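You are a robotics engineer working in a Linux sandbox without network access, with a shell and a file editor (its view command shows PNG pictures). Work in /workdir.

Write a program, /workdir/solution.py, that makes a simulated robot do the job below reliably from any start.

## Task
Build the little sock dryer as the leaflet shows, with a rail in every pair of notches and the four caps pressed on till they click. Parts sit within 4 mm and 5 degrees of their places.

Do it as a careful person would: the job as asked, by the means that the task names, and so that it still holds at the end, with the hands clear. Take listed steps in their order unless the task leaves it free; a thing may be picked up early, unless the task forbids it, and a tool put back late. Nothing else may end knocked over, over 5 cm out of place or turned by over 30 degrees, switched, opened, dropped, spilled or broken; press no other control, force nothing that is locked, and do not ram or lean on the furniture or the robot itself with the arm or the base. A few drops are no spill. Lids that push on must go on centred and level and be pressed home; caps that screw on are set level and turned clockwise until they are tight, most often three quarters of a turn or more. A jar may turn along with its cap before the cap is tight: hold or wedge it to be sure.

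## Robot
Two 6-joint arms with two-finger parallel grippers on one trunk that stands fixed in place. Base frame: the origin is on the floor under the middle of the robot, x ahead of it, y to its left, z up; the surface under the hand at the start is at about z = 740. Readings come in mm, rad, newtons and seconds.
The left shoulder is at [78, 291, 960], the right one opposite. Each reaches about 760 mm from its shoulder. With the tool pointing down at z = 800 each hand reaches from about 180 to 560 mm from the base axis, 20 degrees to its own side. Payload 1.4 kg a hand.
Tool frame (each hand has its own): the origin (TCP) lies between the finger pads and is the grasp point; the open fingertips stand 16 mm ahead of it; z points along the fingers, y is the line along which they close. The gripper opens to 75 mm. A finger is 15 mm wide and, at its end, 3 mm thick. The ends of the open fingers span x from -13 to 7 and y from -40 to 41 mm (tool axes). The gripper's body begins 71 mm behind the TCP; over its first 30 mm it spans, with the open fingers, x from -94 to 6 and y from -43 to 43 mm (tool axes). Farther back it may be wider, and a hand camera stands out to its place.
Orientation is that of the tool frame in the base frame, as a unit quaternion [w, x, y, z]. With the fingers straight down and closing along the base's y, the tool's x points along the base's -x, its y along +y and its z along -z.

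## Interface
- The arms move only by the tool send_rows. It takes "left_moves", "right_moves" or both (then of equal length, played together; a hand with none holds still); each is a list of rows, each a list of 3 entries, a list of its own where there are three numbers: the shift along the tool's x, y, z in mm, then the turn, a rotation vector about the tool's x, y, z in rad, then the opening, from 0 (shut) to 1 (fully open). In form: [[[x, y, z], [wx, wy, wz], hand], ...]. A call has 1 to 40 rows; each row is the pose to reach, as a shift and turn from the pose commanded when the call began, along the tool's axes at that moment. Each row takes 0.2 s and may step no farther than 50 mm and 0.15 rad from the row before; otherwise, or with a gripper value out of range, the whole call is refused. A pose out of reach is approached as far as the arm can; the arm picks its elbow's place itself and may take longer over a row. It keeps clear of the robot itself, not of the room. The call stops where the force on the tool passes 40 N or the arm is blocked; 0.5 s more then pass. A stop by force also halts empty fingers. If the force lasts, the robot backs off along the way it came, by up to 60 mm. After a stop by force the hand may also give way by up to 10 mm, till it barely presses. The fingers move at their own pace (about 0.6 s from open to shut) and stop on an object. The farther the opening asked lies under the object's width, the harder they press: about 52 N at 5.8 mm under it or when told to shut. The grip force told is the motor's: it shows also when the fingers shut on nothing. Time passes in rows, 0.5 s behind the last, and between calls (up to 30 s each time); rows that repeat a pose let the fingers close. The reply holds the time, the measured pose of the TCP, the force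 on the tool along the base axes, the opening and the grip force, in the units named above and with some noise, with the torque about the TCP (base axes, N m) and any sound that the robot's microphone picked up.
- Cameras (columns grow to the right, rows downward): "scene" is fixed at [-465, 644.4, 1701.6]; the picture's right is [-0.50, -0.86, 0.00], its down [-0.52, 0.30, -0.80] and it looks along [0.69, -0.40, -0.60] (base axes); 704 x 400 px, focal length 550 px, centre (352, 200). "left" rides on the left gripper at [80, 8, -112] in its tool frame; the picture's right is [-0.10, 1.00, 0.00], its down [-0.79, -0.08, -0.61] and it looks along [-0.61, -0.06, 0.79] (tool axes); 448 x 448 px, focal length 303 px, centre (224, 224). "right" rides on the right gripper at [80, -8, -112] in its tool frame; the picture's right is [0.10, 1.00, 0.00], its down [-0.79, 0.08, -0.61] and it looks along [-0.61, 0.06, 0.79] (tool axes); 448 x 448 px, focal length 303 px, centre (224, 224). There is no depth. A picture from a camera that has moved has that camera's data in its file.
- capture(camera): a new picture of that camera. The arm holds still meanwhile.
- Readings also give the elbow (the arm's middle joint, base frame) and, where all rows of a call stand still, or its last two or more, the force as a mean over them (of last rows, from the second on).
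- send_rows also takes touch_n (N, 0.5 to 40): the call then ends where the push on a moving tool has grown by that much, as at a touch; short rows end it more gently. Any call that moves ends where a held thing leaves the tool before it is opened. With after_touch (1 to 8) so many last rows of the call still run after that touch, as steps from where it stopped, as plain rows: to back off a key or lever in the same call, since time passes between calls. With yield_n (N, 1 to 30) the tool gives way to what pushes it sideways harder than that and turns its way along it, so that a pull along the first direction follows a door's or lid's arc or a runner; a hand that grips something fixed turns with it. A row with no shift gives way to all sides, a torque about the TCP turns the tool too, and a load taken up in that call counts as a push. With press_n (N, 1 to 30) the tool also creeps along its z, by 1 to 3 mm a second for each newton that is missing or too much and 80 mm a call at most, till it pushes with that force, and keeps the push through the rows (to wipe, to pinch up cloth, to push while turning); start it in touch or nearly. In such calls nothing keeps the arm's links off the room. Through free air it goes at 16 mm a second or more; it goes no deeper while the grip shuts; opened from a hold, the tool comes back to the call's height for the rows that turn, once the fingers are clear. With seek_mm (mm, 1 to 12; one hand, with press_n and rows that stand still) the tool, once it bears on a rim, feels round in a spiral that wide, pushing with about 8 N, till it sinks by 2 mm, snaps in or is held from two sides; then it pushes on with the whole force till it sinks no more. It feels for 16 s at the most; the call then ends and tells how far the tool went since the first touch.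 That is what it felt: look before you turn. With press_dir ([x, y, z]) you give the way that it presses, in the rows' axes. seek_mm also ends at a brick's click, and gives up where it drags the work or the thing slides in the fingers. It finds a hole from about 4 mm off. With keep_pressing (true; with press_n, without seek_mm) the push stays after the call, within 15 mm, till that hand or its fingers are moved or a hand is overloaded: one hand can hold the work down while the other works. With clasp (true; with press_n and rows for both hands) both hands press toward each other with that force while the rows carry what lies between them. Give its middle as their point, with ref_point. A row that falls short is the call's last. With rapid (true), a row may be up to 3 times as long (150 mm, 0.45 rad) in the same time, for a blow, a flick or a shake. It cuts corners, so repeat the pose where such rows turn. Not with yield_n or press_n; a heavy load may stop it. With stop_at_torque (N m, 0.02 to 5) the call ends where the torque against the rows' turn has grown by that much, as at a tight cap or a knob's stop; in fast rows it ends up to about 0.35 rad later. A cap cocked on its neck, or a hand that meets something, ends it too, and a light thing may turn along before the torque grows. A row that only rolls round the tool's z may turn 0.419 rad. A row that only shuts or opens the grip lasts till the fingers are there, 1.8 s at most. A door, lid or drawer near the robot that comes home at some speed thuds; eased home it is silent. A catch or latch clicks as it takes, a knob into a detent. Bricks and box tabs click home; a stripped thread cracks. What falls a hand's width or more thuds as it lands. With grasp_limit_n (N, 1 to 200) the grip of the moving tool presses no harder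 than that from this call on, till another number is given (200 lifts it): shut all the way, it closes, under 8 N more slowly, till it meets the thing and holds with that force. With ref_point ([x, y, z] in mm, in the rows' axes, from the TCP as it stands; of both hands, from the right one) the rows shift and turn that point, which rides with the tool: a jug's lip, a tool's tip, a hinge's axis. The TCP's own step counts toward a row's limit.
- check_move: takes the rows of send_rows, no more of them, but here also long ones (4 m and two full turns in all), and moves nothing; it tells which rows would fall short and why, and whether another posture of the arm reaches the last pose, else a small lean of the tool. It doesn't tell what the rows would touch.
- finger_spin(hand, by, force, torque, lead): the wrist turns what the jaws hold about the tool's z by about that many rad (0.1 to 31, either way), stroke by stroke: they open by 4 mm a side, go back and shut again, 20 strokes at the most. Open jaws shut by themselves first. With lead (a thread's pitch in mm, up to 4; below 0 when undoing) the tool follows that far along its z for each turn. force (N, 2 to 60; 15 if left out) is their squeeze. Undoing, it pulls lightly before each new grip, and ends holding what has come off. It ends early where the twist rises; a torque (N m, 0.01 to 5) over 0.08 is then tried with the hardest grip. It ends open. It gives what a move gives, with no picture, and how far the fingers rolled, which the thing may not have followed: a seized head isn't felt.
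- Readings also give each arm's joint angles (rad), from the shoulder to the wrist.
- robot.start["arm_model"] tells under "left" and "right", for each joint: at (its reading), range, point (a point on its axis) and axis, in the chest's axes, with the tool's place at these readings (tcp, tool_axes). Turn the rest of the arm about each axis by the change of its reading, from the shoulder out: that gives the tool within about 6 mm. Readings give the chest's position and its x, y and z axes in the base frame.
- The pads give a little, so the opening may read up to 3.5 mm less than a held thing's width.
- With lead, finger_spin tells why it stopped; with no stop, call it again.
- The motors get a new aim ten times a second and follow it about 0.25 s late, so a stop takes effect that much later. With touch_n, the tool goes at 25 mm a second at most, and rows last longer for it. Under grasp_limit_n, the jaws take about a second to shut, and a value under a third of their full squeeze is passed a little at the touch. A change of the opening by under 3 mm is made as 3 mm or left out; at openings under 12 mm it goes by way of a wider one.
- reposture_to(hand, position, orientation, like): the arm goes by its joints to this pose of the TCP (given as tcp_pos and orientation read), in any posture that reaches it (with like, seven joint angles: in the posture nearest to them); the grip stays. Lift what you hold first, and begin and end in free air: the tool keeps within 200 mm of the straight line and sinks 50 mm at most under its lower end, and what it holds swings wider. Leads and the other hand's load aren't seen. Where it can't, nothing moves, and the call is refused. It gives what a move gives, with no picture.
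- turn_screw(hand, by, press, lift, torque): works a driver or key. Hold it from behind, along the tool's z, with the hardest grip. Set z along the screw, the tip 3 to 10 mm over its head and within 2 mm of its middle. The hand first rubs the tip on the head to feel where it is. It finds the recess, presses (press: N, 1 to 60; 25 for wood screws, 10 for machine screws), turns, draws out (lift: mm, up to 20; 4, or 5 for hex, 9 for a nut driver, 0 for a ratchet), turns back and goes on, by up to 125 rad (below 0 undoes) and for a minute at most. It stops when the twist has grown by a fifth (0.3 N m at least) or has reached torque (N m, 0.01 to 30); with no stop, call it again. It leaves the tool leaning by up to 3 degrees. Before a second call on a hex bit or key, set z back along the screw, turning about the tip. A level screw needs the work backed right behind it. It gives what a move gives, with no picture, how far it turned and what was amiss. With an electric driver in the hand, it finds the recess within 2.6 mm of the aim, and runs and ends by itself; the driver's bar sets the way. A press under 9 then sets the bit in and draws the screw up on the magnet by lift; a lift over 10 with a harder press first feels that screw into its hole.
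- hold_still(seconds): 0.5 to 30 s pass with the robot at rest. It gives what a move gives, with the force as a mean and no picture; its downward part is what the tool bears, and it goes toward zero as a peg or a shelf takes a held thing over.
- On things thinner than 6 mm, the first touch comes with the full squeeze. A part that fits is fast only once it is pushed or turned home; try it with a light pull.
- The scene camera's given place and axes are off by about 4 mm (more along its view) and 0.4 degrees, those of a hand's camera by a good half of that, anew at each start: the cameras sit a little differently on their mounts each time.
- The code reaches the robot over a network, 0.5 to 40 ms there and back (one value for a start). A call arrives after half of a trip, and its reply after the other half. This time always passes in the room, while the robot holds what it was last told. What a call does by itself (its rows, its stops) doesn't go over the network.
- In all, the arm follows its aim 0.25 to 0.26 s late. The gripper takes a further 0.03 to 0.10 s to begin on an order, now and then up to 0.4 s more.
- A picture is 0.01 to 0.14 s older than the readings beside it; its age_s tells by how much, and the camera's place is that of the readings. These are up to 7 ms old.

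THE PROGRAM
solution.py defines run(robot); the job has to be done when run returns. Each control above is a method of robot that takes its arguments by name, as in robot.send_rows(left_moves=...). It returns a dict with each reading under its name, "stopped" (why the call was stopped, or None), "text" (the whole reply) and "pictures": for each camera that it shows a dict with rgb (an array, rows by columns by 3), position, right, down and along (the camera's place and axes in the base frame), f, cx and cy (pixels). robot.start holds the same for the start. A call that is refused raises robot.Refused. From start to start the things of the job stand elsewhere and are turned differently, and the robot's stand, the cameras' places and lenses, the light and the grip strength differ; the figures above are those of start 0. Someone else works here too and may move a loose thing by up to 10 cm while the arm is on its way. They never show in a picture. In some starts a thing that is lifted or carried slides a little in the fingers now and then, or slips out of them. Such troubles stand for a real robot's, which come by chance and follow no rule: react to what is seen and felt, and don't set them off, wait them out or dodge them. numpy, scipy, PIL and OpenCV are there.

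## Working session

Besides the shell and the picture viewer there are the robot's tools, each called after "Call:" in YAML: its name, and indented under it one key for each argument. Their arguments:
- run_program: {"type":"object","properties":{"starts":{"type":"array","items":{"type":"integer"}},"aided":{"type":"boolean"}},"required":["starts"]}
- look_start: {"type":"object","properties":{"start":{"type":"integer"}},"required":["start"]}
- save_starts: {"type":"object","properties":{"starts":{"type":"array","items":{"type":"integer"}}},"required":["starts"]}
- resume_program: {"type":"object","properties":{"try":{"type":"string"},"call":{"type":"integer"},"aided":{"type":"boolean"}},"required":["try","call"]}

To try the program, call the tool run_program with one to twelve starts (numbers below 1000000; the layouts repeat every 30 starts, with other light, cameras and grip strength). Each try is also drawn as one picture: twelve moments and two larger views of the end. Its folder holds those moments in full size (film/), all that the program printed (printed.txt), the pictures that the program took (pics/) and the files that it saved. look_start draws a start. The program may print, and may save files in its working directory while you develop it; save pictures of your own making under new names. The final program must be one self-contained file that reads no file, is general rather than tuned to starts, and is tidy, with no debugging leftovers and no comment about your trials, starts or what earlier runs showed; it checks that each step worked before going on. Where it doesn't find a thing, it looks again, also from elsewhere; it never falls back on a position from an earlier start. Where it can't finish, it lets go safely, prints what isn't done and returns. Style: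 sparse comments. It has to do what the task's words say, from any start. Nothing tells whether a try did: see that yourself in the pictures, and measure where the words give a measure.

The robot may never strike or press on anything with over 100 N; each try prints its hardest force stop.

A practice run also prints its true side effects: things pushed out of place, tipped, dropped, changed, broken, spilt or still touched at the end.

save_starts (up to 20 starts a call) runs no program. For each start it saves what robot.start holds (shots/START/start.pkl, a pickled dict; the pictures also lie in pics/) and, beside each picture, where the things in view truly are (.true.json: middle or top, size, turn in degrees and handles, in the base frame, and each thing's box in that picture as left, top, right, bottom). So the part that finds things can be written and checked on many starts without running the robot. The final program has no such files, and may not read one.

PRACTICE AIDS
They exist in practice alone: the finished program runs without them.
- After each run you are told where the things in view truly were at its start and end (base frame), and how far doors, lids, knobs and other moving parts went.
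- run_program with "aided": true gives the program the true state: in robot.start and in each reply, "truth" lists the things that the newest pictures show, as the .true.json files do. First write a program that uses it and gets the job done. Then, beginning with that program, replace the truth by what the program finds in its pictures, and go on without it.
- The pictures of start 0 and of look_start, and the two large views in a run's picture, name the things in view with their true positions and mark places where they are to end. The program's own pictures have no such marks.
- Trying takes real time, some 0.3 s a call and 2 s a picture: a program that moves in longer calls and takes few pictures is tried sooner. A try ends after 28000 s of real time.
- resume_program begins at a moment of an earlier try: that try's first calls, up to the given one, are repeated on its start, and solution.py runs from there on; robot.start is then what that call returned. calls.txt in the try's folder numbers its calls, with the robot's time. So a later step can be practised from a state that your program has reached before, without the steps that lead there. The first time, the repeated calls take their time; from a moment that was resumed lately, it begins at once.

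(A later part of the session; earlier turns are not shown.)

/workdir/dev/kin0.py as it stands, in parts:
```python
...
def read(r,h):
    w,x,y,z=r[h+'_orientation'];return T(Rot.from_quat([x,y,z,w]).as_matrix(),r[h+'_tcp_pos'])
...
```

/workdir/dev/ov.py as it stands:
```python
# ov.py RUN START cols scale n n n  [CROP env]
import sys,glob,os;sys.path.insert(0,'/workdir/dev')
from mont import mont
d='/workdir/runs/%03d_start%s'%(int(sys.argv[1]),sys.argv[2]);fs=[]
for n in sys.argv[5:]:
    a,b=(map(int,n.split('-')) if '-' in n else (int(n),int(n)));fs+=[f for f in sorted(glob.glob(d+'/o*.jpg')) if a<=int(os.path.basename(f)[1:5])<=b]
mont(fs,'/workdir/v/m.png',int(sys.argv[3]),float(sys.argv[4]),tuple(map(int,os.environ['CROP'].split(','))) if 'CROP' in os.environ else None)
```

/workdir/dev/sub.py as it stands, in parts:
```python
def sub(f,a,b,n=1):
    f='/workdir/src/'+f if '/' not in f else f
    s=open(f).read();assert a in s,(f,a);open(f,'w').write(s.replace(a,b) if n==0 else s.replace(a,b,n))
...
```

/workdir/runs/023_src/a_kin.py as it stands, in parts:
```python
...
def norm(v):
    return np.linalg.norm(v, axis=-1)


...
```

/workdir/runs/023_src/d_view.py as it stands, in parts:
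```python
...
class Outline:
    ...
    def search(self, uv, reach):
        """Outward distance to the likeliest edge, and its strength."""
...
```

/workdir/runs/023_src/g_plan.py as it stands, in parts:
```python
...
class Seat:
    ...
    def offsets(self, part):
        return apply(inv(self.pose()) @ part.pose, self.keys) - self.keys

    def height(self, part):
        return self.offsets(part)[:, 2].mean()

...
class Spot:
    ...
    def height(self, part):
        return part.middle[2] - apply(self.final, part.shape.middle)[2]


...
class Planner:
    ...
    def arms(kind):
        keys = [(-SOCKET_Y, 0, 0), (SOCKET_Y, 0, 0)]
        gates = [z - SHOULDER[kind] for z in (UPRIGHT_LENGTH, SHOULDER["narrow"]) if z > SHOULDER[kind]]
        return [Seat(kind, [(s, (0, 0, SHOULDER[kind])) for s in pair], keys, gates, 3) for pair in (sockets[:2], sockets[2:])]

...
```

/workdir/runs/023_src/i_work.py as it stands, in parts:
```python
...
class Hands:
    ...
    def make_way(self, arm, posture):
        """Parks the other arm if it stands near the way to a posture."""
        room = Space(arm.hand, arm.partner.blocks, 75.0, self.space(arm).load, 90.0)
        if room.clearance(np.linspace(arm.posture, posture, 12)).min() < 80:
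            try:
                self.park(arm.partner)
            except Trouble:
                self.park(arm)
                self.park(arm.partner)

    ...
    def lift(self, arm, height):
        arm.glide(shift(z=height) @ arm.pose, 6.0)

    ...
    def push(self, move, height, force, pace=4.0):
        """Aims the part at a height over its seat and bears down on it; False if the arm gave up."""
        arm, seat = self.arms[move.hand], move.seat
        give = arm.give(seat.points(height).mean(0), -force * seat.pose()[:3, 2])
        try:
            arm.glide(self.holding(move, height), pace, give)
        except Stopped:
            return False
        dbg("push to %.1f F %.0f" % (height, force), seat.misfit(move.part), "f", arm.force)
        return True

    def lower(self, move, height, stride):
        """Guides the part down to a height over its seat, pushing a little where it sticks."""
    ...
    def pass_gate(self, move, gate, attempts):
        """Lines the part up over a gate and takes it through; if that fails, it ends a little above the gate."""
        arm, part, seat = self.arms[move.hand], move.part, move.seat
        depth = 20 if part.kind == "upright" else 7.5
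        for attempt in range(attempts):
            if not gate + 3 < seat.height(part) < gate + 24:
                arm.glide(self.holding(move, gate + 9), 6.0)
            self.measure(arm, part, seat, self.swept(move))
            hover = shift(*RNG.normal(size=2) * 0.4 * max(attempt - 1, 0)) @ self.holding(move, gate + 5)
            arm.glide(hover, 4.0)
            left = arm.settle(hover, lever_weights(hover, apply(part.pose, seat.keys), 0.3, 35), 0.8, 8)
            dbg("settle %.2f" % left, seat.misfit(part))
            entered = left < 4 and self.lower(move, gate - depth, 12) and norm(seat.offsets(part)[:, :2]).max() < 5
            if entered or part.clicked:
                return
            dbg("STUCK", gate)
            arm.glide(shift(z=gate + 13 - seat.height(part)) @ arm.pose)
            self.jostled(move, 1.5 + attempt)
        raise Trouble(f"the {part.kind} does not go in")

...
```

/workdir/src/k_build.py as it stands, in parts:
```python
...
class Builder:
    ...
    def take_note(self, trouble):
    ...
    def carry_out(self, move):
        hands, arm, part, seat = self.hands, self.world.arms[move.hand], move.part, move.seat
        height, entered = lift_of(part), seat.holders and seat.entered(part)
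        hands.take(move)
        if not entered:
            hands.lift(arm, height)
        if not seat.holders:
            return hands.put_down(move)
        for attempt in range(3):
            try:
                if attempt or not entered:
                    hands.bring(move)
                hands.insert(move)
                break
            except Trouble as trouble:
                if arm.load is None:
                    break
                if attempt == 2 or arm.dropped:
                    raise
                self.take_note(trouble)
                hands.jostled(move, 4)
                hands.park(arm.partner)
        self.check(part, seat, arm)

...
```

View /workdir/v/m.png

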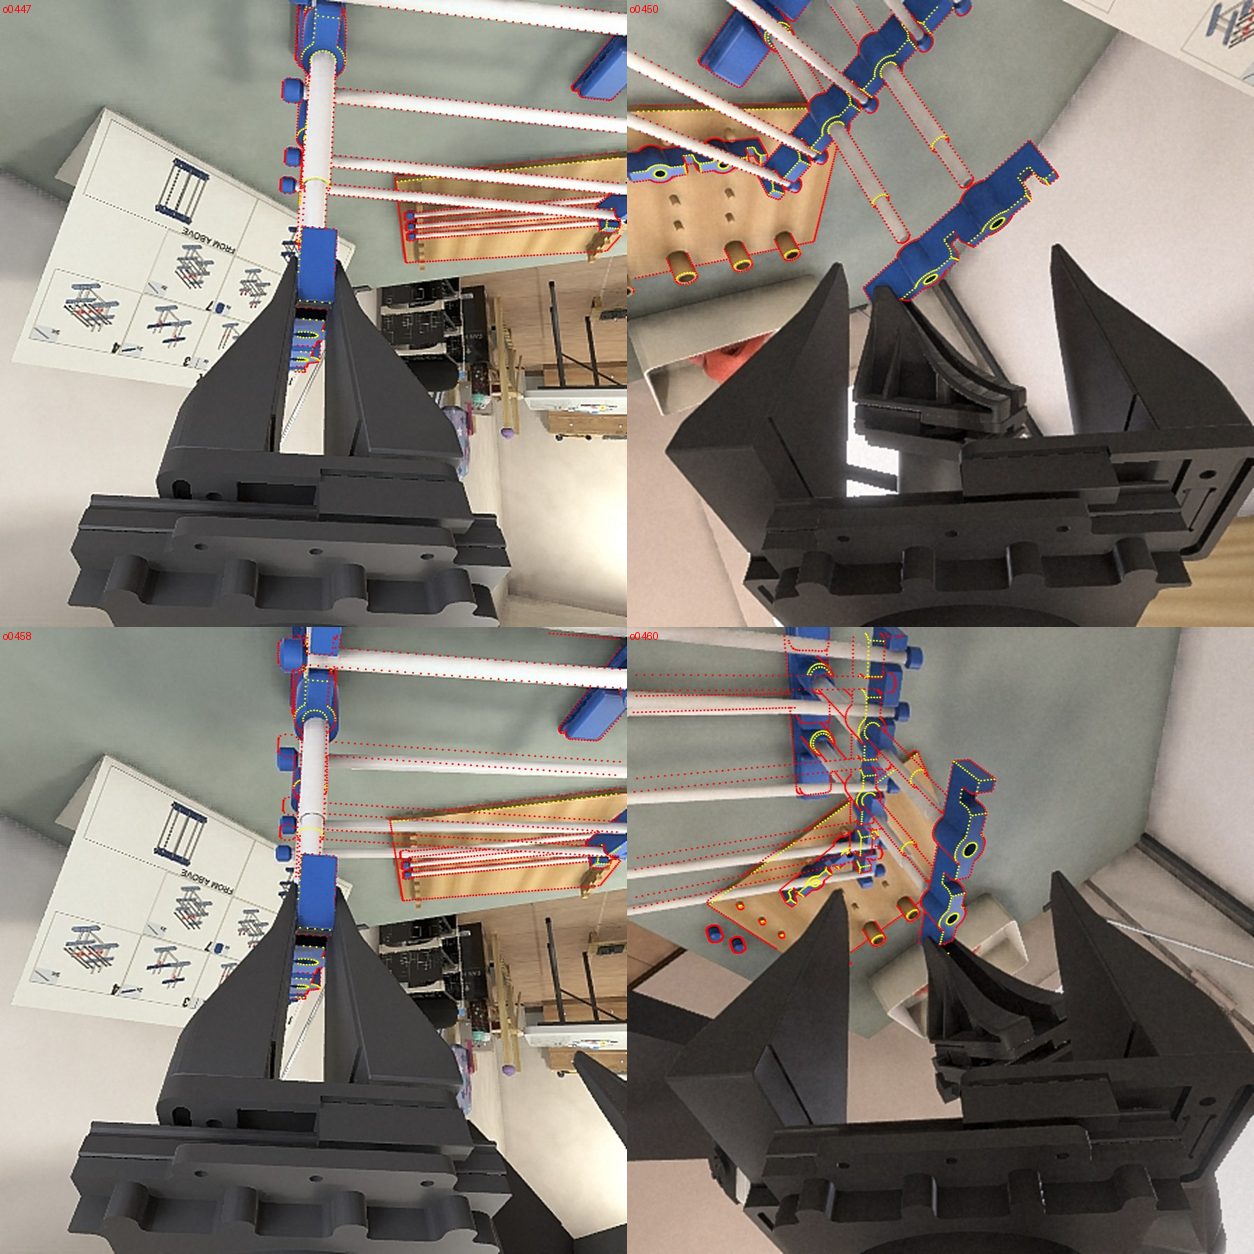

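```bash
cd /workdir && cat > dev/stuck.py <<'E'
import glob,re,sys
for f in sorted(glob.glob('/workdir/runs/0%s_start*/log.txt'%sys.argv[1])):
    L=open(f).read().split('\n');kind=''
    for i,l in enumerate(L):
        if 'MOVE' in l: kind=l.split()[3][:2]
        if 'STUCK' in l:
            g=float(l.split()[-1]);p=[x for x in L[i-8:i] if 'push to' in x or 'settle' in x][-1]
            m=[float(v) for v in re.search(r'\[([^\]]*)\]',p[p.index(']')+1:]).group(1).split()]
            print(f[14:-8],l.split()[0],kind,g,'depth %.1f xy %.1f %.1f pitch %.1f'%(g-m[2],m[0],m[1],m[4]),'' if 'push' in p else 'SETTLE')
E
python3 dev/stuck.py '[12][0-9]' | grep -v -E "^01[45]" | awk '{k=$3" "$4; a[k]=a[k]" "$6"("$8")"$12} END{for(k in a) print k":"a[k]}'; echo; X="guess" W=200 dev/lg 023 109 425 450
```

```text
na 36.0: 1.8(0.7) 0.9(-1.8) 2.1(-1.8) 3.1(-2.2) 2.4(-5.4) 1.5(-2.3) 1.9(3.1) 2.1(-0.8) 3.1(1.2) 4.3(-2.8) 14.9(5.0) 3.0(-0.5) 3.6(-3.6) 0.3(0.7) 0.8(1.5) 1.5(0.0) 16.8(5.6) 1.1(-2.0) 0.2(-1.6) 1.4(-1.8) 1.3(-2.7)
ca 9.5: 3.2(-3.3) 4.7(0.7)
up 31.9: 7.5(-0.7) -4.5(0.6)SETTLE -6.5(-2.4)SETTLE 6.4(-1.3)
wi 136.0: 16.8(-5.3)
wi 100.0: 1.8(-4.3) 6.7(-2.8) 1.0(-1.3) 1.6(-0.5) 1.9(-0.8) 1.3(1.9) 2.0(1.3) -0.2(3.1) -1.2(3.7) 0.0(3.3) 0.2(2.7) 3.3(4.8) 1.9(3.4) 1.4(2.0) 1.8(3.2) 1.9(-2.3) 3.7(-4.5) 3.2(-4.4) 1.6(-1.0) 2.7(-0.7) 2.5(2.1) -1.0(3.7) 1.4(2.9) 2.5(0.4) 2.6(2.7) 21.9(5.3) 3.8(5.0) 2.2(3.2) -0.3(3.3) 2.8(-2.1) 3.2(-4.4) 2.8(3.6) 0.9(4.4) 1.8(0.0) 1.8(-2.0) 0.4(-3.2)

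[426] see r ba0:0.88/378 bo0:0.78/773 up0:0.90/42 up1:0.70/45 wi1:0.85/119 na1:0.92/381 ca0:0.55/35
[429] take at [-0.4 -1.1 -0.3 -0.1 0. -0.1]
[430] gap 11.2 12.0
[431] travel right 5 clear 22
[434] see r tr0:0.25/440 up2:0.03/116 up3:0.14/286 wi0:0.00/92 na1:0.44/189 ra0:0.69/412 ra2:0.02/408 ra4:0.09/288 ra5:0.15/283 ra6:0.19/270 ra7:0.13/217
[434] doubt 2.66 misfit [-0.2 1.7 53.9 -0.5 0.2 -0.4]
[435] travel left 2 clear 40
[436] watch expects 0.86 of 17
[437] see l ba0:0.09/449 bo0:0.58/295 tr0:0.15/156 up0:0.28/85 up1:0.10/109 up2:0.09/171 up3:0.11/156 wi0:0.05/357 wi1:0.08/316 na0:0.07/321 na1:0.14/436 ra0:0.03/237 ra1:0.02/275 ra2:0.06/279 ra3:0.1
[437] see l ba0:0.09/449 bo0:0.58/295 tr0:0.15/156 up0:0.28/85 up1:0.10/109 up2:0.09/171 up3:0.11/156 wi0:0.05/357 wi1:0.08/316 na0:0.07/321 na1:0.14/443 ra0:0.03/237 ra1:0.02/275 ra2:0.06/279 ra3:0.1
[437] doubt 7.79 misfit [-0.2 1.7 53.9 -0.5 0.2 -0.4]
[437] TROUBLE the base was moved
[437] travel right 2 clear 22
[438] travel left 2 clear 40
[440] see l ba0:0.13/821 bo0:0.77/236 tr0:0.48/149 up0:0.07/58 up1:0.03/115 up2:0.16/293 up3:0.05/333 wi0:0.04/491 wi1:0.07/221 na0:0.09/322 ra0:0.02/243 ra1:0.12/305 ra2:0.07/235 ra3:0.17/267 ra7:0.1
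[440] travel left 2 clear 40
[442] see l ba0:0.18/915 bo0:0.71/239 tr0:0.74/308 up1:0.14/93 up2:0.04/109 up3:0.00/50 wi0:0.00/131 wi1:0.17/136 na0:0.57/161 ra0:0.60/278 ra1:0.46/33 ra2:0.56/240 ra3:0.73/71 ra7:0.32/116
[442] find again base 1.2654796 [(np.float64(0.6983879297896229), np.float64(1250.8429691687984)), (np.float64(0.7081635183710207), np.float64(1254.3316709504381))]
[442] see l ba0:0.93/833 bo0:0.86/262 tr0:0.61/111 up0:0.97/58 up1:0.90/115 up2:0.86/276 up3:0.59/334 wi0:0.44/503 wi1:0.91/193 na0:0.99/312 ra0:0.94/282 ra1:0.75/325 ra2:0.94/289 ra3:0.82/290 ra7:0.9
[442] see l ba0:0.85/1010 bo0:0.79/275 tr0:0.33/312 up1:0.82/98 up2:0.81/105 up3:0.80/51 wi0:0.25/80 wi1:0.75/152 na0:0.95/142 ra0:0.73/356 ra1:0.71/42 ra2:0.80/324 ra3:0.80/86 ra7:0.90/156
[442] travel left 2 clear 40
[443] travel right 2 clear 26
[446] see r tr0:0.56/431 up2:0.11/97 up3:0.19/284 wi0:0.00/90 na1:0.81/144 ra0:0.79/429 ra2:0.90/432 ra4:0.89/228 ra5:0.85/277 ra6:0.83/273 ra7:0.96/313
[446] doubt 2.28 misfit [ 2.4 7.4 31.5 -0.6 -13. -0. ]
[446] travel left 2 clear 40
[447] watch expects 1.03 of 17
[448] see l ba0:0.83/458 bo0:0.70/243 tr0:0.28/102 up0:0.97/108 up1:0.95/105 up2:0.92/173 up3:0.90/158 wi0:0.45/381 wi1:0.92/306 na0:0.98/281 na1:0.10/427 ra0:0.97/272 ra1:0.87/243 ra2:0.85/259 ra3:0.
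[448] see l ba0:0.83/458 bo0:0.70/243 tr0:0.28/102 up0:0.97/108 up1:0.95/105 up2:0.92/173 up3:0.90/158 wi0:0.45/381 wi1:0.92/306 na0:0.98/281 na1:0.92/392 ra0:0.97/272 ra1:0.87/243 ra2:0.85/259 ra3:0.
[448] doubt 0.85 misfit [ 21.5 8.9 11.1 -1.6 -32.8 0.3]
[448] travel left 2 clear 40
[449] watch expects 0.66 of 16
[450] see l ba0:0.90/797 bo0:0.65/313 tr0:0.79/261 up0:0.96/121 up1:0.95/132 up2:0.89/171 up3:0.71/178 wi0:0.29/412 wi1:0.93/376 na0:0.99/164 na1:0.98/428 ra0:0.98/342 ra1:0.89/347 ra2:0.98/394 ra3:0.
[450] doubt 0.62 misfit [ 21.2 9.9 10.9 -2.1 -32.8 0.1]
```

```bash
cd /workdir && python3 dev/ov.py 023 109 3 0.5 426 434 437 442 446 450; X="guess|see " W=130 dev/lg 023 109 380 425 | head -40;  X="guess|see |travel" W=130 dev/lg 023 109 450 490
```

```text
[382] take at [-2.6 -3.3 -5.2 0.2 -0.4 -0.5]
[383] gap 0.0 9.6
[385] TROUBLE the narrow was not gripped
[385] travel left 7 clear 22
[387] travel right 2 clear 40
[389] travel right 2 clear 40
[391] travel right 2 clear 40
[393] MOVE left na0 cost 13.0 w 10 tilt 52>52 at [ 69.2 -11. 30.4] to [603.6 82.8 963.1]
[393] travel right 2 clear 40
[394] travel left 5 clear 14
[403] take at [-0.1 -0.1 -1. 0.3 -0.1 0.6]
[404] gap 8.4 9.6
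[405] travel left 6 clear 10
[408] doubt 0.71 misfit [ 1.6 -2.3 45. 0.5 -1. -1.4]
[408] travel right 2 clear 40
[409] watch expects 0.61 of 17
[410] doubt 0.43 misfit [ 1.3 -1.6 45.1 0.5 -0.9 -1.3]
[414] settle 0.84 [ 0. 0.7 40.9 0.2 -0.7 0.2]
[415] push to 28.9 F 0 [-0.8 0. 28. 0.3 -0.2 -0. ] f [ 5.6 -3.7 2. ]
[416] push to 12.0 F 0 [-1.2 -0.3 10.7 0. 0.1 -0.2] f [ 5.6 -3. 1.3]
[417] push to -1.5 F 0 [-0.6 0.7 -0.2 0.1 -0. 0.3] f [ 5.8 -2.3 0.6]
[421] examine 2.28 [-1.6 -0.1 -0.8 -0.1 0.3 -0.2] [-0.7 -0.9]
[422] examine 0.53 [-0.2 0.4 -0.4 0. 0.1 0.3] [-0.3 -0.4]
[422] CHECKPOINT narrow clock 883 real 1110 cpu 152
[422] MOVE right na1 cost 4.9 w 12 tilt 42>42 at [61.2 0. 21.3] to [364.5 186.1 963. ]
[423] travel left 2 clear 30
[424] travel right 2 clear 34
[450] doubt 0.62 misfit [ 21.2 9.9 10.9 -2.1 -32.8 0.1]
[454] settle 0.95 [-0.6 0.2 42.9 -0.4 0.1 0.5]
[455] push to 30.9 F 0 [-2.9 -4.1 36.5 0.4 1.1 -0.2] f [ 0.1 -0.3 2.6]
[456] push to 27.5 F 0 [-2.3 -2.4 35.5 0.4 1.1 0.2] f [0.2 0.2 2.2]
[457] push to 30.5 F 2 [-1.5 0.3 35.7 0.1 0.7 0.2] f [-0.6 -1. 0.8]
[458] push to 30.7 F 3 [-1.4 0.5 34. -0.1 0.5 0.1] f [0.6 0.1 5.4]
[459] push to 29.0 F 2 [-2.2 0.8 34.7 -0.1 1.2 0.3] f [0.5 0.2 4.7]
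[460] push to 29.7 F 3 [-2. 0.6 34.9 -0. 1. 0.3] f [-0.8 -1.2 1.2]
[460] STUCK 36.0
[462] doubt 3.25 misfit [-1.5 -0.1 47.4 -0.2 0.6 -0.2]
[462] watch expects 1.12 of 17
[463] doubt 0.78 misfit [-1. 0.3 46. 1.6 0.4 0.2]
[464] settle 0.49 [-0. -0.3 40.1 0.1 -0.2 -0.5]
[465] push to 28.1 F 0 [-3.1 0.4 38.1 0. 1.4 0.4] f [0.5 0.1 3.4]
[466] push to 27.5 F 0 [-3.1 0.2 37.6 0.1 1.5 0.4] f [-0.6 -0.2 2.8]
[467] push to 32.6 F 2 [-2.1 -0.3 38. 0.1 0.7 0.1] f [-0.8 -1. -0.1]
[468] push to 33.0 F 3 [-1.4 -0.1 36.4 0. 0.6 0.2] f [2.4 1.6 3.9]
[469] push to 31.4 F 2 [-1.6 -0.3 36.2 0.1 0.8 0.2] f [ 0.1 -0.3 3.9]
[470] push to 31.2 F 3 [-1.6 -0.4 35.8 0.1 0.8 0.2] f [-0.1 -0.4 2.9]
[470] STUCK 36.0
[472] doubt 3.09 misfit [-1.8 -0.8 45.4 0.2 -1.8 -0.4]
[473] watch expects 1.11 of 17
[474] doubt 0.77 misfit [-0.2 -1.7 45.9 0.8 -1.5 -0.1]
[476] settle 0.68 [-0.7 -0.3 41.3 -0. 0.1 -0.1]
[477] push to 29.3 F 0 [ 0.1 -0.3 27.2 -0. -0.3 -0.1] f [-0.2 -0.1 1.8]
[478] push to 11.2 F 0 [ 0.1 -0.3 9.9 -0. -0.1 -0.1] f [ 0.4 -0.1 2.7]
[479] push to -1.5 F 0 [-0.8 -0.3 1.1 0. 0.4 0. ] f [0.5 0.3 2.2]
[480] push to -1.5 F 0 [-0.7 -0. 1. -0. 0.4 0. ] f [-1. -1.3 0.3]
[481] push to -1.5 F 2 [-0.6 -0.3 0. 0. 0.2 0. ] f [-1.3 -2.6 2. ]
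[485] examine 0.59 [ 0.1 0.3 -0.5 -0.1 0.1 0.9] [-0.4 -0.6]
[486] examine 0.52 [ 0.1 0.2 -0.5 -0.2 -0. 0.7] [-0.5 -0.5]
[486] CHECKPOINT cap clock 1026 real 1377 cpu 177
```

View /workdir/v/m.png

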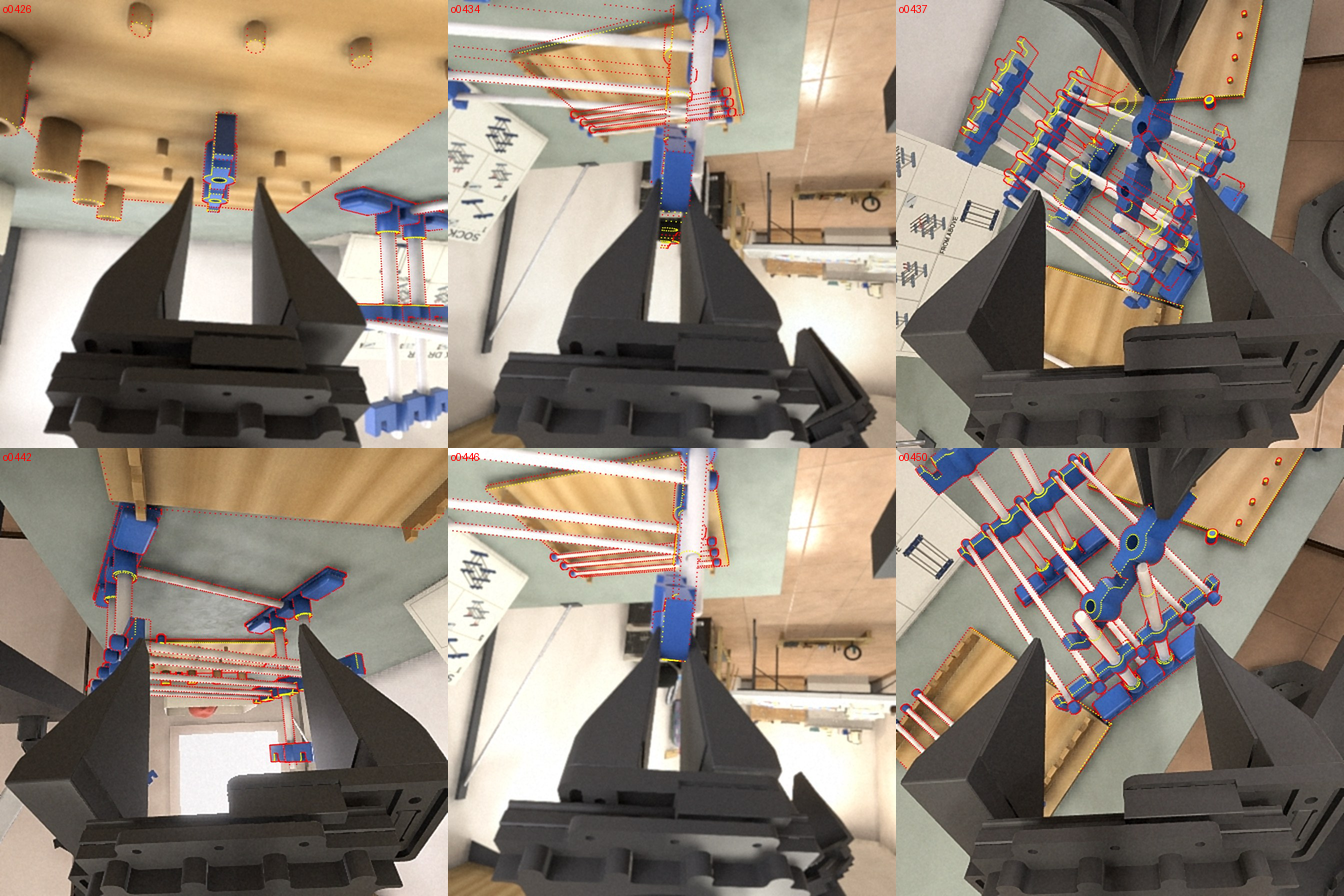

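```bash
cd /workdir && cat > dev/slips.py <<'E'
import glob,re,sys,collections
import numpy as np
N=collections.Counter()
for f in sorted(glob.glob('/workdir/runs/0%s_start*/log.txt'%sys.argv[1])):
    if '015_' in f or '014_' in f: continue
    L=open(f).read().split('\n');kind='';ms=[];mv=''
    for i,l in enumerate(L):
        if 'MOVE' in l: kind=l.split()[3][:2];ms=[];mv=l;done=False
        if ' doubt ' in l and kind: ms.append([float(v) for v in re.search(r'misfit \[([^\]]*)\]',l).group(1).split()])
        if ('settle' in l or 'TROUBLE' in l) and ms and not done:
            done=True;m=np.array(ms[-1]);N[kind]+=1
            if abs(m[4])>3.5 or abs(m[5])>4 or np.hypot(m[0],m[1])>9: print(f[14:-8],l.split()[0],kind,m,re.search(r'w \d+ tilt \S+ at \[[^\]]*\]',mv).group(0),l[6:50] if 'TROU' in l else '')
        if 'slipped' in l or 'thud' in l: print('   ',f[14:-8],l[:60],kind,re.search(r'w \d+ tilt \S+ at \[[^\]]*\]',mv).group(0), '|',[x for x in L[i-3:i] if 'STOPPED' in x][:1] and L[i-2][6:34])
print(N)
E
python3 dev/slips.py '[12][0-9]' | sed 's/  */ /g'
```

```text
Traceback (most recent call last):
  File "/workdir/dev/slips.py", line 12, in <module>
    if abs(m[4])>3.5 or abs(m[5])>4 or np.hypot(m[0],m[1])>9: print(f[14:-8],l.split()[0],kind,m,re.search(r'w \d+ tilt \S+ at \[[^\]]*\]',mv).group(0),l[6:50] if 'TROU' in l else '')
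                            ~^^^
IndexError: index 5 is out of bounds for axis 0 with size 5
```

```bash
cd /workdir && sed -i "s/if '015_' in f or '014_' in f: continue/if int(f[14:17])<17: continue/" dev/slips.py && python3 dev/slips.py '[12][0-9]' | sed 's/  */ /g'
```

```text
 017_start8 [120] TROUBLE the upright slipped out of the fingers up w 13 tilt 30>30 at [ -0.8 3.1 198.5] | STOPPED stopped in row 29 (r
 017_start8 [121] REPLY heard thud up w 13 tilt 30>30 at [ -0.8 3.1 198.5] | []
017_start9 [463] na [ 1.3 -1.5 44.9 0.3 -4.6 0.5] w 12 tilt 30>30 at [60.2 0. 22.7] 
 018_start41 [239] REPLY heard thud wi w 12 tilt 42>42 at [64.2 0. 21.3] | []
018_start43 [131] up [-3.1 9.3 42.8 -0. 0.5 1.2] w 13 tilt 40>40 at [ -0.8 3.1 197.9] 
 018_start43 [227] TROUBLE the wide slipped out of the fingers wi w 10 tilt 46>46 at [-104.2 -10.3 28.6] | STOPPED stopped in row 6 (le
 018_start43 [278] REPLY heard thud wi w 26 tilt 20>90 at [-76.9 10.3 13. ] | []
018_start44 [85] up [-3.8 8.3 35.3 -0. 0.5 1.3] w 13 tilt 30>30 at [ -0.8 3.1 198.5] 
018_start44 [134] up [-7. 11.9 50.1 -0. 0.5 1.9] w 13 tilt 20>20 at [ -0.8 2.9 199. ] 
018_start50 [176] wi [ -5.4 -1.5 144.3 0.3 4.4 -0.5] w 12 tilt 42>42 at [-64.2 0. 21.3] 
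 018_start53 [249] TROUBLE the wide slipped out of the fingers wi w 26 tilt 37>40 at [-69.7 6.1 13. ] | STOPPED stopped in row 7 (ri
018_start54 [170] up [ 1. -10. 38.2 0. -0.1 -1.9] w 13 tilt 30>30 at [ -0. -3.2 198.5] 
021_start61 [395] na [ 1.2 2.5 41.7 -0.1 -4. -0.1] w 12 tilt 30>30 at [60.2 0. 22.7] 
021_start68 [65] up [ 2.4 8.9 45. 0. 0.1 1.4] w 13 tilt 40>40 at [ 0.8 3.1 197.9] 
021_start68 [529] ca [-2.5 -0.7 18.4 -0. -2.5 9.9] w 17 tilt 40>40 at [ 2.2 8.1 17.1] 
021_start68 [768] ra [-0.4 -1.1 31.9 -0.7 -4.7 -0. ] w 8 tilt 28>24 at [ 4.7 -0. 4.5] 
021_start74 [55] up [-7.6 7.5 38.6 0. 1.1 1.2] w 13 tilt 30>30 at [ -0.8 3.1 198.5] 
021_start75 [207] wi [ -3.5 -0.3 144.4 0.4 4.1 0.6] w 12 tilt 36>36 at [-84.7 0. 22. ] 
021_start82 [474] na [ 3.3 1.9 40.2 0. -6.6 0.5] w 12 tilt 36>36 at [60.7 0. 22. ] 
022_start100 [68] up [ 1.9 9.5 43.5 -0. -0.7 1.1] w 13 tilt 60>60 at [ 2.1 2.1 196.8] 
 022_start102 [226] TROUBLE the wide slipped out of the fingers wi w 12 tilt 48>48 at [-64.6 0. 20.5] | STOPPED stopped in row 7 (ri
022_start115 [137] up [-4.5 9.8 45.3 -0. 0.8 2.2] w 13 tilt 30>30 at [ -0.8 3.1 198.5] 
022_start115 [199] wi [ 3.2 0.9 141.4 0. -5. 0.6] w 12 tilt 24>24 at [103.5 0. 23.3] 
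022_start115 [395] na [ 3.8 -2. 42.9 0.2 -4.8 -0.8] w 12 tilt 30>30 at [60.2 0. 22.7] 
022_start95 [88] up [-6.9 -7. 45.9 -0. 0.9 -1.2] w 13 tilt 60>60 at [ -2.1 -2.1 163.8] 
022_start95 [145] up [-5.5 -8.4 52.9 0. 0.7 -1. ] w 13 tilt 50>50 at [ -0.8 -3. 197.4] 
 023_start101 [149] TROUBLE the wide slipped out of the fingers wi w 12 tilt 48>48 at [64.6 0. 20.5] | STOPPED stopped in row 6 (ri
 023_start103 [428] TROUBLE the narrow slipped out of the fingers na w 12 tilt 42>42 at [61.2 0. 21.3] | STOPPED stopped in row 14 (r
 023_start103 [461] REPLY heard thud na w 12 tilt 36>36 at [70.7 0. 22. ] | []
023_start111 [181] wi [ 4.20e+00 1.00e-01 1.42e+02 0.00e+00 -4.70e+00 6.00e-01] w 12 tilt 48>48 at [64.6 0. 20.5] 
023_start92 [56] up [-6.2 6.8 40. -0. 0.8 1.1] w 13 tilt 50>50 at [ -1.6 2.7 197.4] 
023_start92 [122] up [-4.6 8. 39.6 0. 0.6 1.3] w 13 tilt 40>40 at [ -1.6 2.8 197.9] 
Counter({'ra': 371, 'up': 196, 'ca': 183, 'wi': 98, 'na': 97})
```

```bash
cd /workdir && python3 - <<'E'
exec(open('dev/sub.py').read())
sub('src/i_work.py','''        except Stopped:
            return False
''','''        except Trouble:
            return False
''')
sub('src/i_work.py','''        """Lines the part up over a gate and takes it through; if that fails, it ends a little above the gate."""
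        arm, part, seat = self.arms[move.hand], move.part, move.seat
        depth = 20 if part.kind == "upright" else 7.5
''','''        """Lines the part up over a gate and takes it through; if that fails, it ends a little above the gate.
        A part that has begun to slide on is not drawn back, for it might take its posts along."""
        arm, part, seat = self.arms[move.hand], move.part, move.seat
        depth = 20 if part.kind == "upright" else 7.5
''')
sub('src/i_work.py','''            entered = left < 4 and self.lower(move, gate - depth, 12) and norm(seat.offsets(part)[:, :2]).max() < 5
            if entered or part.clicked:
                return
''','''            if left < 4:
                self.lower(move, gate - depth, 12)
            if part.clicked or (seat.top(part) < gate - depth + 2 and norm(seat.offsets(part)[:, :2]).max() < 10):
                return
''')
sub('src/k_build.py','''                if attempt == 2 or arm.dropped:
                    raise
                self.take_note(trouble)
''','''                if not arm.dropped and seat.height(part) < seat.above + 10 and norm(seat.offsets(part)[:, :2]).max() < 40:
                    with suppress(Trouble):
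                        hands.lift(arm, 35)
                if attempt == 2 or arm.dropped:
                    raise
                self.take_note(trouble)
''')
E
grep -n "Stopped" src/*.py; W=250 X="see |doubt|guess" dev/lg 023 106 170 178;  W=250 X="see |doubt|guess" dev/lg 023 106 312 318; W=250 X="see |doubt|guess" dev/lg 023 118 240 249; W=250 X="see |doubt|guess" dev/lg 023 109 560 572
```

```text
src/e_arm.py:7:class Stopped(Trouble):
src/e_arm.py:239:                raise Stopped(f"the {self.hand} arm was stopped ({stopped})")
src/k_build.py:208:        print("Stopped early:", trouble)
[172] MOVE left wi0 cost 11.2 w 12 tilt 48>48 at [85.6 0. 20.5] to [352.2 179.5 862.7]
[173] travel right 2 clear 36
[174] travel left 13 clear 0
[176] REPLY left hand out of reach, approached as far as the arm can row 13 (row 13: the arm would meet the robot's body; short by 4.0 mm and 0.0 rad)
[176] TROUBLE the left arm was stopped (left hand out of reach, approached as far as the arm can)
[176] MOVE left wi0 cost 12.6 w 12 tilt 30>30 at [99.8 0. 25.2] to [352.2 179.5 862.7]
[176] travel left 15 clear 7
[312] travel left 5 clear 26
[315] travel right 4 clear 24
[316] REPLY right hand out of reach, approached as far as the arm can row 21 (row 21: the arm would meet the robot's body; short by 7.0 mm and 0.017 rad)
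[316] travel right 2 clear 27
[318] watch expects 0.97 of 17
[240] travel left 6 clear 23
[242] travel left 5 clear 23
[244] MOVE right wi0 cost 6.5 w 26 tilt 40>90 at [-48.7 6.1 13. ] to [259.7 176.6 863. ]
[245] travel left 2 clear 40
[246] travel right 2 clear 16
[247] REPLY right hand out of reach, approached as far as the arm can row 33 (row 33: the arm would meet the robot's body; short by 6.0 mm and 0.0 rad)
[247] TROUBLE the right arm was stopped (right hand out of reach, approached as far as the arm can)
[247] MOVE right wi0 cost 8.6 w 26 tilt 40>90 at [-89.7 6.1 13. ] to [259.7 176.6 863. ]
[247] travel right 2 clear 23
[560] STOPPED stopped in row 10 (left hand): the arm was blocked; the commanded pose is now the measured one
[560] REPLY heard snap
[560] REPLY stopped in row 10 (left hand) the arm was blocked; the commanded pose is now the measured one
[564] CHECKPOINT cap clock 1260 real 1629 cpu 219
[564] MOVE left ca1 cost 10.2 w 17 tilt 40>40 at [ 7. -7. 18.] to [360.8 233.6 989.4]
[564] travel right 2 clear 40
[566] travel left 11 clear -0
[567] REPLY left hand out of reach, approached as far as the arm can row 23 (row 23: the arm would meet the robot's body; short by 4.0 mm and 0.0 rad)
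[567] TROUBLE the left arm was stopped (left hand out of reach, approached as far as the arm can)
[567] MOVE left ca1 cost 15.2 w 17 tilt 40>40 at [ 7. -7. 18.] to [360.8 233.6 989.4]
[567] travel left 2 clear -0
[569] REPLY left hand out of reach, approached as far as the arm can row 1 (row 1: the arm would meet the robot's body; short by 5.0 mm and 0.017 rad)
[569] TROUBLE the left arm was stopped (left hand out of reach, approached as far as the arm can)
[569] MOVE right ca0 RELAY cost 12.9 w 17 tilt 1>0 at [ 0. 2.5 21. ] to [381.3 -7.5 740. ]
[570] travel left 2 clear 24
```

```bash
cd /workdir && ls && wc -l src/*.py && grep -n "Stopped" src/*.py
```

```text
dev
pics
runs
shots
solution.py
src
start0
v
   146 src/a_kin.py
   222 src/b_space.py
   197 src/c_shapes.py
   221 src/d_view.py
   298 src/e_arm.py
   226 src/f_world.py
   340 src/g_plan.py
   133 src/h_find.py
   364 src/i_work.py
   221 src/j_search.py
   210 src/k_build.py
  2578 total
src/e_arm.py:7:class Stopped(Trouble):
src/e_arm.py:239:                raise Stopped(f"the {self.hand} arm was stopped ({stopped})")
src/k_build.py:208:        print("Stopped early:", trouble)
```

```bash
cd /workdir && cat src/k_build.py
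```

```text
# ---------------------------------------------------------------- the job

# how far a seated part may lie off its seat: about a point, shifts and turns (degrees)
PLAY = {"upright": ((0, 0, 15), 0.25, (0.35, 0.35, 0.1)), "wide": ((0, 0, 0), (0.8, 0.8, 0.2), (0.6, 0.15, 0.5)),
        "narrow": ((0, 0, 0), (1.3, 1.3, 0.2), (0.6, 0.15, 0.8)), "rail": ((0, 0, 0), (1.8, 0.7, 0.4), (0.1, 0.1, 0.3)),
        "cap": ((0, 0, 0), 1.2, (1, 1, 0.1))}
NAMES = {"wide": "wide arm", "narrow": "narrow arm"}


class Builder:
    MOST_SETBACKS = 30

    def __init__(self, robot):
        self.world = World(robot)
        self.hands, self.planner = Hands(self.world), Planner(self.world)
        self.finder, self.steps = Finder(self.hands), leaflet(self.world.base)
        self.move, self.setbacks = None, 0

    def build(self):
        self.wake()
        self.finder.survey()
        self.set_up_base()
        self.assemble()

    def assemble(self):
        while step := next((step for step in self.steps if not all(seat.part for seat in step)), None):
            dbg_check(self, step[0].kind)
            self.fill(self.next_seat(step))
            if step[0].kind == "rail" and all(seat.part for seat in step):
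                self.audit()

    def wake(self):
        for arm in self.world.arms.values():
            self.world.calibrate_mount(arm, View(self.world.robot.start["pictures"][arm.hand]))
            arm.follow(np.linspace(arm.q, arm.q - (0, 0.25, 0, 0, 0, 0), 5)[1:])
            self.hands.park(arm)

    def set_up_base(self):
        for _ in range(3):
            move = self.planner.building_site()
            if move is None:
                return
            dbg_move(self.world, move)
            with suppress(Trouble):
                self.hands.slide(move)
            self.finder.find_again(self.world.base)

    def next_seat(self, step):
        """The empty seat that lies farthest from the hand that will likely fill it."""
        root = min(ROOT.values(), key=lambda r: norm(r - self.world.source(step[0].kind).middle))
        return max((seat for seat in step if seat.part is None), key=lambda seat: norm(seat.pose()[:3, 3] - root))

    def supply(self, kind):
        """The parts of a kind that are free and have been seen well."""
        free = [p for p in self.world.of_kind(kind) if p.seat is None]
        for attempt in range(6):
            if attempt:
                self.finder.search(kind)
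            for part in free:
                if part.known and not part.sure:
                    self.finder.inspect(part)
            known = [p for p in free if p.known]
            if len(known) == len(free) or (known and attempt):
                break
        return known

    def fill(self, seat):
        relays = 0
        for _ in range(12):
            try:
                self.free_hands()
                parts = self.supply(seat.kind)
                if not parts:
                    break
                astray = [p for p in parts if norm(p.middle - apply(seat.pose(), p.shape.middle)) < seat.gates[0] + 15]
                if astray and seat.holds(astray[0]):
                    return self.book(astray[0], seat)
                self.move = self.planner.plan(astray or parts, seat, relays)
                if self.move is None:
                    for part in astray or parts:
                        part.sure = False
                    raise Trouble(f"no way was found to bring the {seat.kind} to its place")
                dbg_move(self.world, self.move)
                self.carry_out(self.move)
                if seat.part:
                    return
                relays += 1
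            except Trouble as trouble:
                self.take_note(trouble)
                seat.leeway += 0.3
                if self.move:
                    self.move.shun()
        raise Trouble(f"the {seat.kind} could not be put in its place")

    def take_note(self, trouble):
        dbg("TROUBLE", trouble)
        self.setbacks += 1
        if self.setbacks > self.MOST_SETBACKS:
            raise trouble
        if isinstance(trouble, Moved):
            with suppress(Trouble):
                self.finder.find_again(trouble.holder)

    def carry_out(self, move):
        hands, arm, part, seat = self.hands, self.world.arms[move.hand], move.part, move.seat
        height, entered = lift_of(part), seat.holders and seat.entered(part)
        hands.take(move)
        if not entered:
            hands.lift(arm, height)
        if not seat.holders:
            return hands.put_down(move)
        for attempt in range(3):
            try:
                if attempt or not entered:
                    hands.bring(move)
                hands.insert(move)
                break
            except Trouble as trouble:
                if arm.load is None:
                    break
                if not arm.dropped and seat.height(part) < seat.above + 10 and norm(seat.offsets(part)[:, :2]).max() < 40:
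                    with suppress(Trouble):
                        hands.lift(arm, 35)
                if attempt == 2 or arm.dropped:
                    raise
                self.take_note(trouble)
                hands.jostled(move, 4)
                hands.park(arm.partner)
        self.check(part, seat, arm)

    def check(self, part, seat, arm):
        """Books a part as seated if it is heard or seen to be; else finds out how it lies."""
        left_at, height = part.pose, max(seat.height(part), 0)
        if not part.clicked:
            part.other_poses = shift(z=-np.linspace(0, height, int(height / 30) + 2)) @ left_at if height > 8 else []
            seen = self.hands.examine(part, seat, arm)
            if not seen or (part.kind != "cap" and not seat.holds(part)):
                part.put(None, part.pose if seen else left_at, loose_spread(part.shape))
                self.finder.inspect(part, [seat.pose(h) for h in np.arange(0, seat.gates[0] + 12, 12)])
            part.other_poses = []
            if not (part.known and seat.holds(part)):
                raise Trouble(f"the {part.kind} is not home")
        self.book(part, seat)

    def book(self, part, seat):
        base = self.world.base
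        seat.part, part.seat = part, seat
        part.put(base, inv(base.pose) @ seat.pose(), spread_about(*PLAY[part.kind]))

    def audit(self):
        """Looks at the rails from several sides; a notch that has lost its rail counts as empty again."""
        rails = [p for p in self.world.of_kind("rail") if p.seat]
        for rail in rails:
            rail.credit = 0
            rail.loosen(spread_about((0, 0, 0), (0.5, 0.5, 3), (0.1, 1.2, 0.2)))
        views = self.finder.close_views(np.mean([rail.middle for rail in rails], 0), 120, 4)
        dbg("NOTE audit", [rail.credit for rail in rails], np.array([rail.seat.top(rail) for rail in rails]))
        for rail in rails if views else []:
            seat = rail.seat
            if rail.credit > 0 and seat.holds(rail):
                self.book(rail, seat)
                continue
            seat.part = rail.seat = None
            try:
                self.check(rail, seat, views[-1].arm)
            except Trouble as trouble:
                self.take_note(trouble)

    def free_hands(self):
        """Puts down, or looks for, the part of a move that failed."""
        for arm in self.world.arms.values():
            part = arm.load
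            if arm.dropped:
                dbg("DROPPED")
                last, arm.load = part.pose, None
                lying = shift(*part.middle[:2], TABLE) @ rot(2, heading(last)) @ RESTS[part.kind][0]
                part.put(None, lying, loose_spread(part.shape))
                self.finder.inspect(part, [last, self.move.origin])
            elif part is not None:
                move = self.planner.way_out(self.move)
                if move is None:
                    raise Trouble(f"there is no room to put the {part.kind} down")
                self.hands.put_down(move)

    def finish(self):
        """Lets go, draws the hands back and tells what is not done."""
        for _ in range(2):
            with suppress(Trouble):
                self.free_hands()
            for arm in self.world.arms.values():
                with suppress(Trouble):
                    self.hands.park(arm)
        missing = [seat.kind for step in self.steps for seat in step if seat.part is None]
        for kind in dict.fromkeys(missing):
            print(f"Not in place: {missing.count(kind)} x {NAMES.get(kind, kind)}")
        silent = [cap for cap in self.world.of_kind("cap") if cap.seat and not cap.clicked]
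        if silent:
            print(f"Pressed right down but not heard to click: {len(silent)} x cap")
        elif not missing:
            print("The sock dryer is built.")


def run(robot):
    builder = Builder(robot)
    try:
        builder.build()
    except Trouble as trouble:
        print("Stopped early:", trouble)
    finally:
        builder.finish()
```

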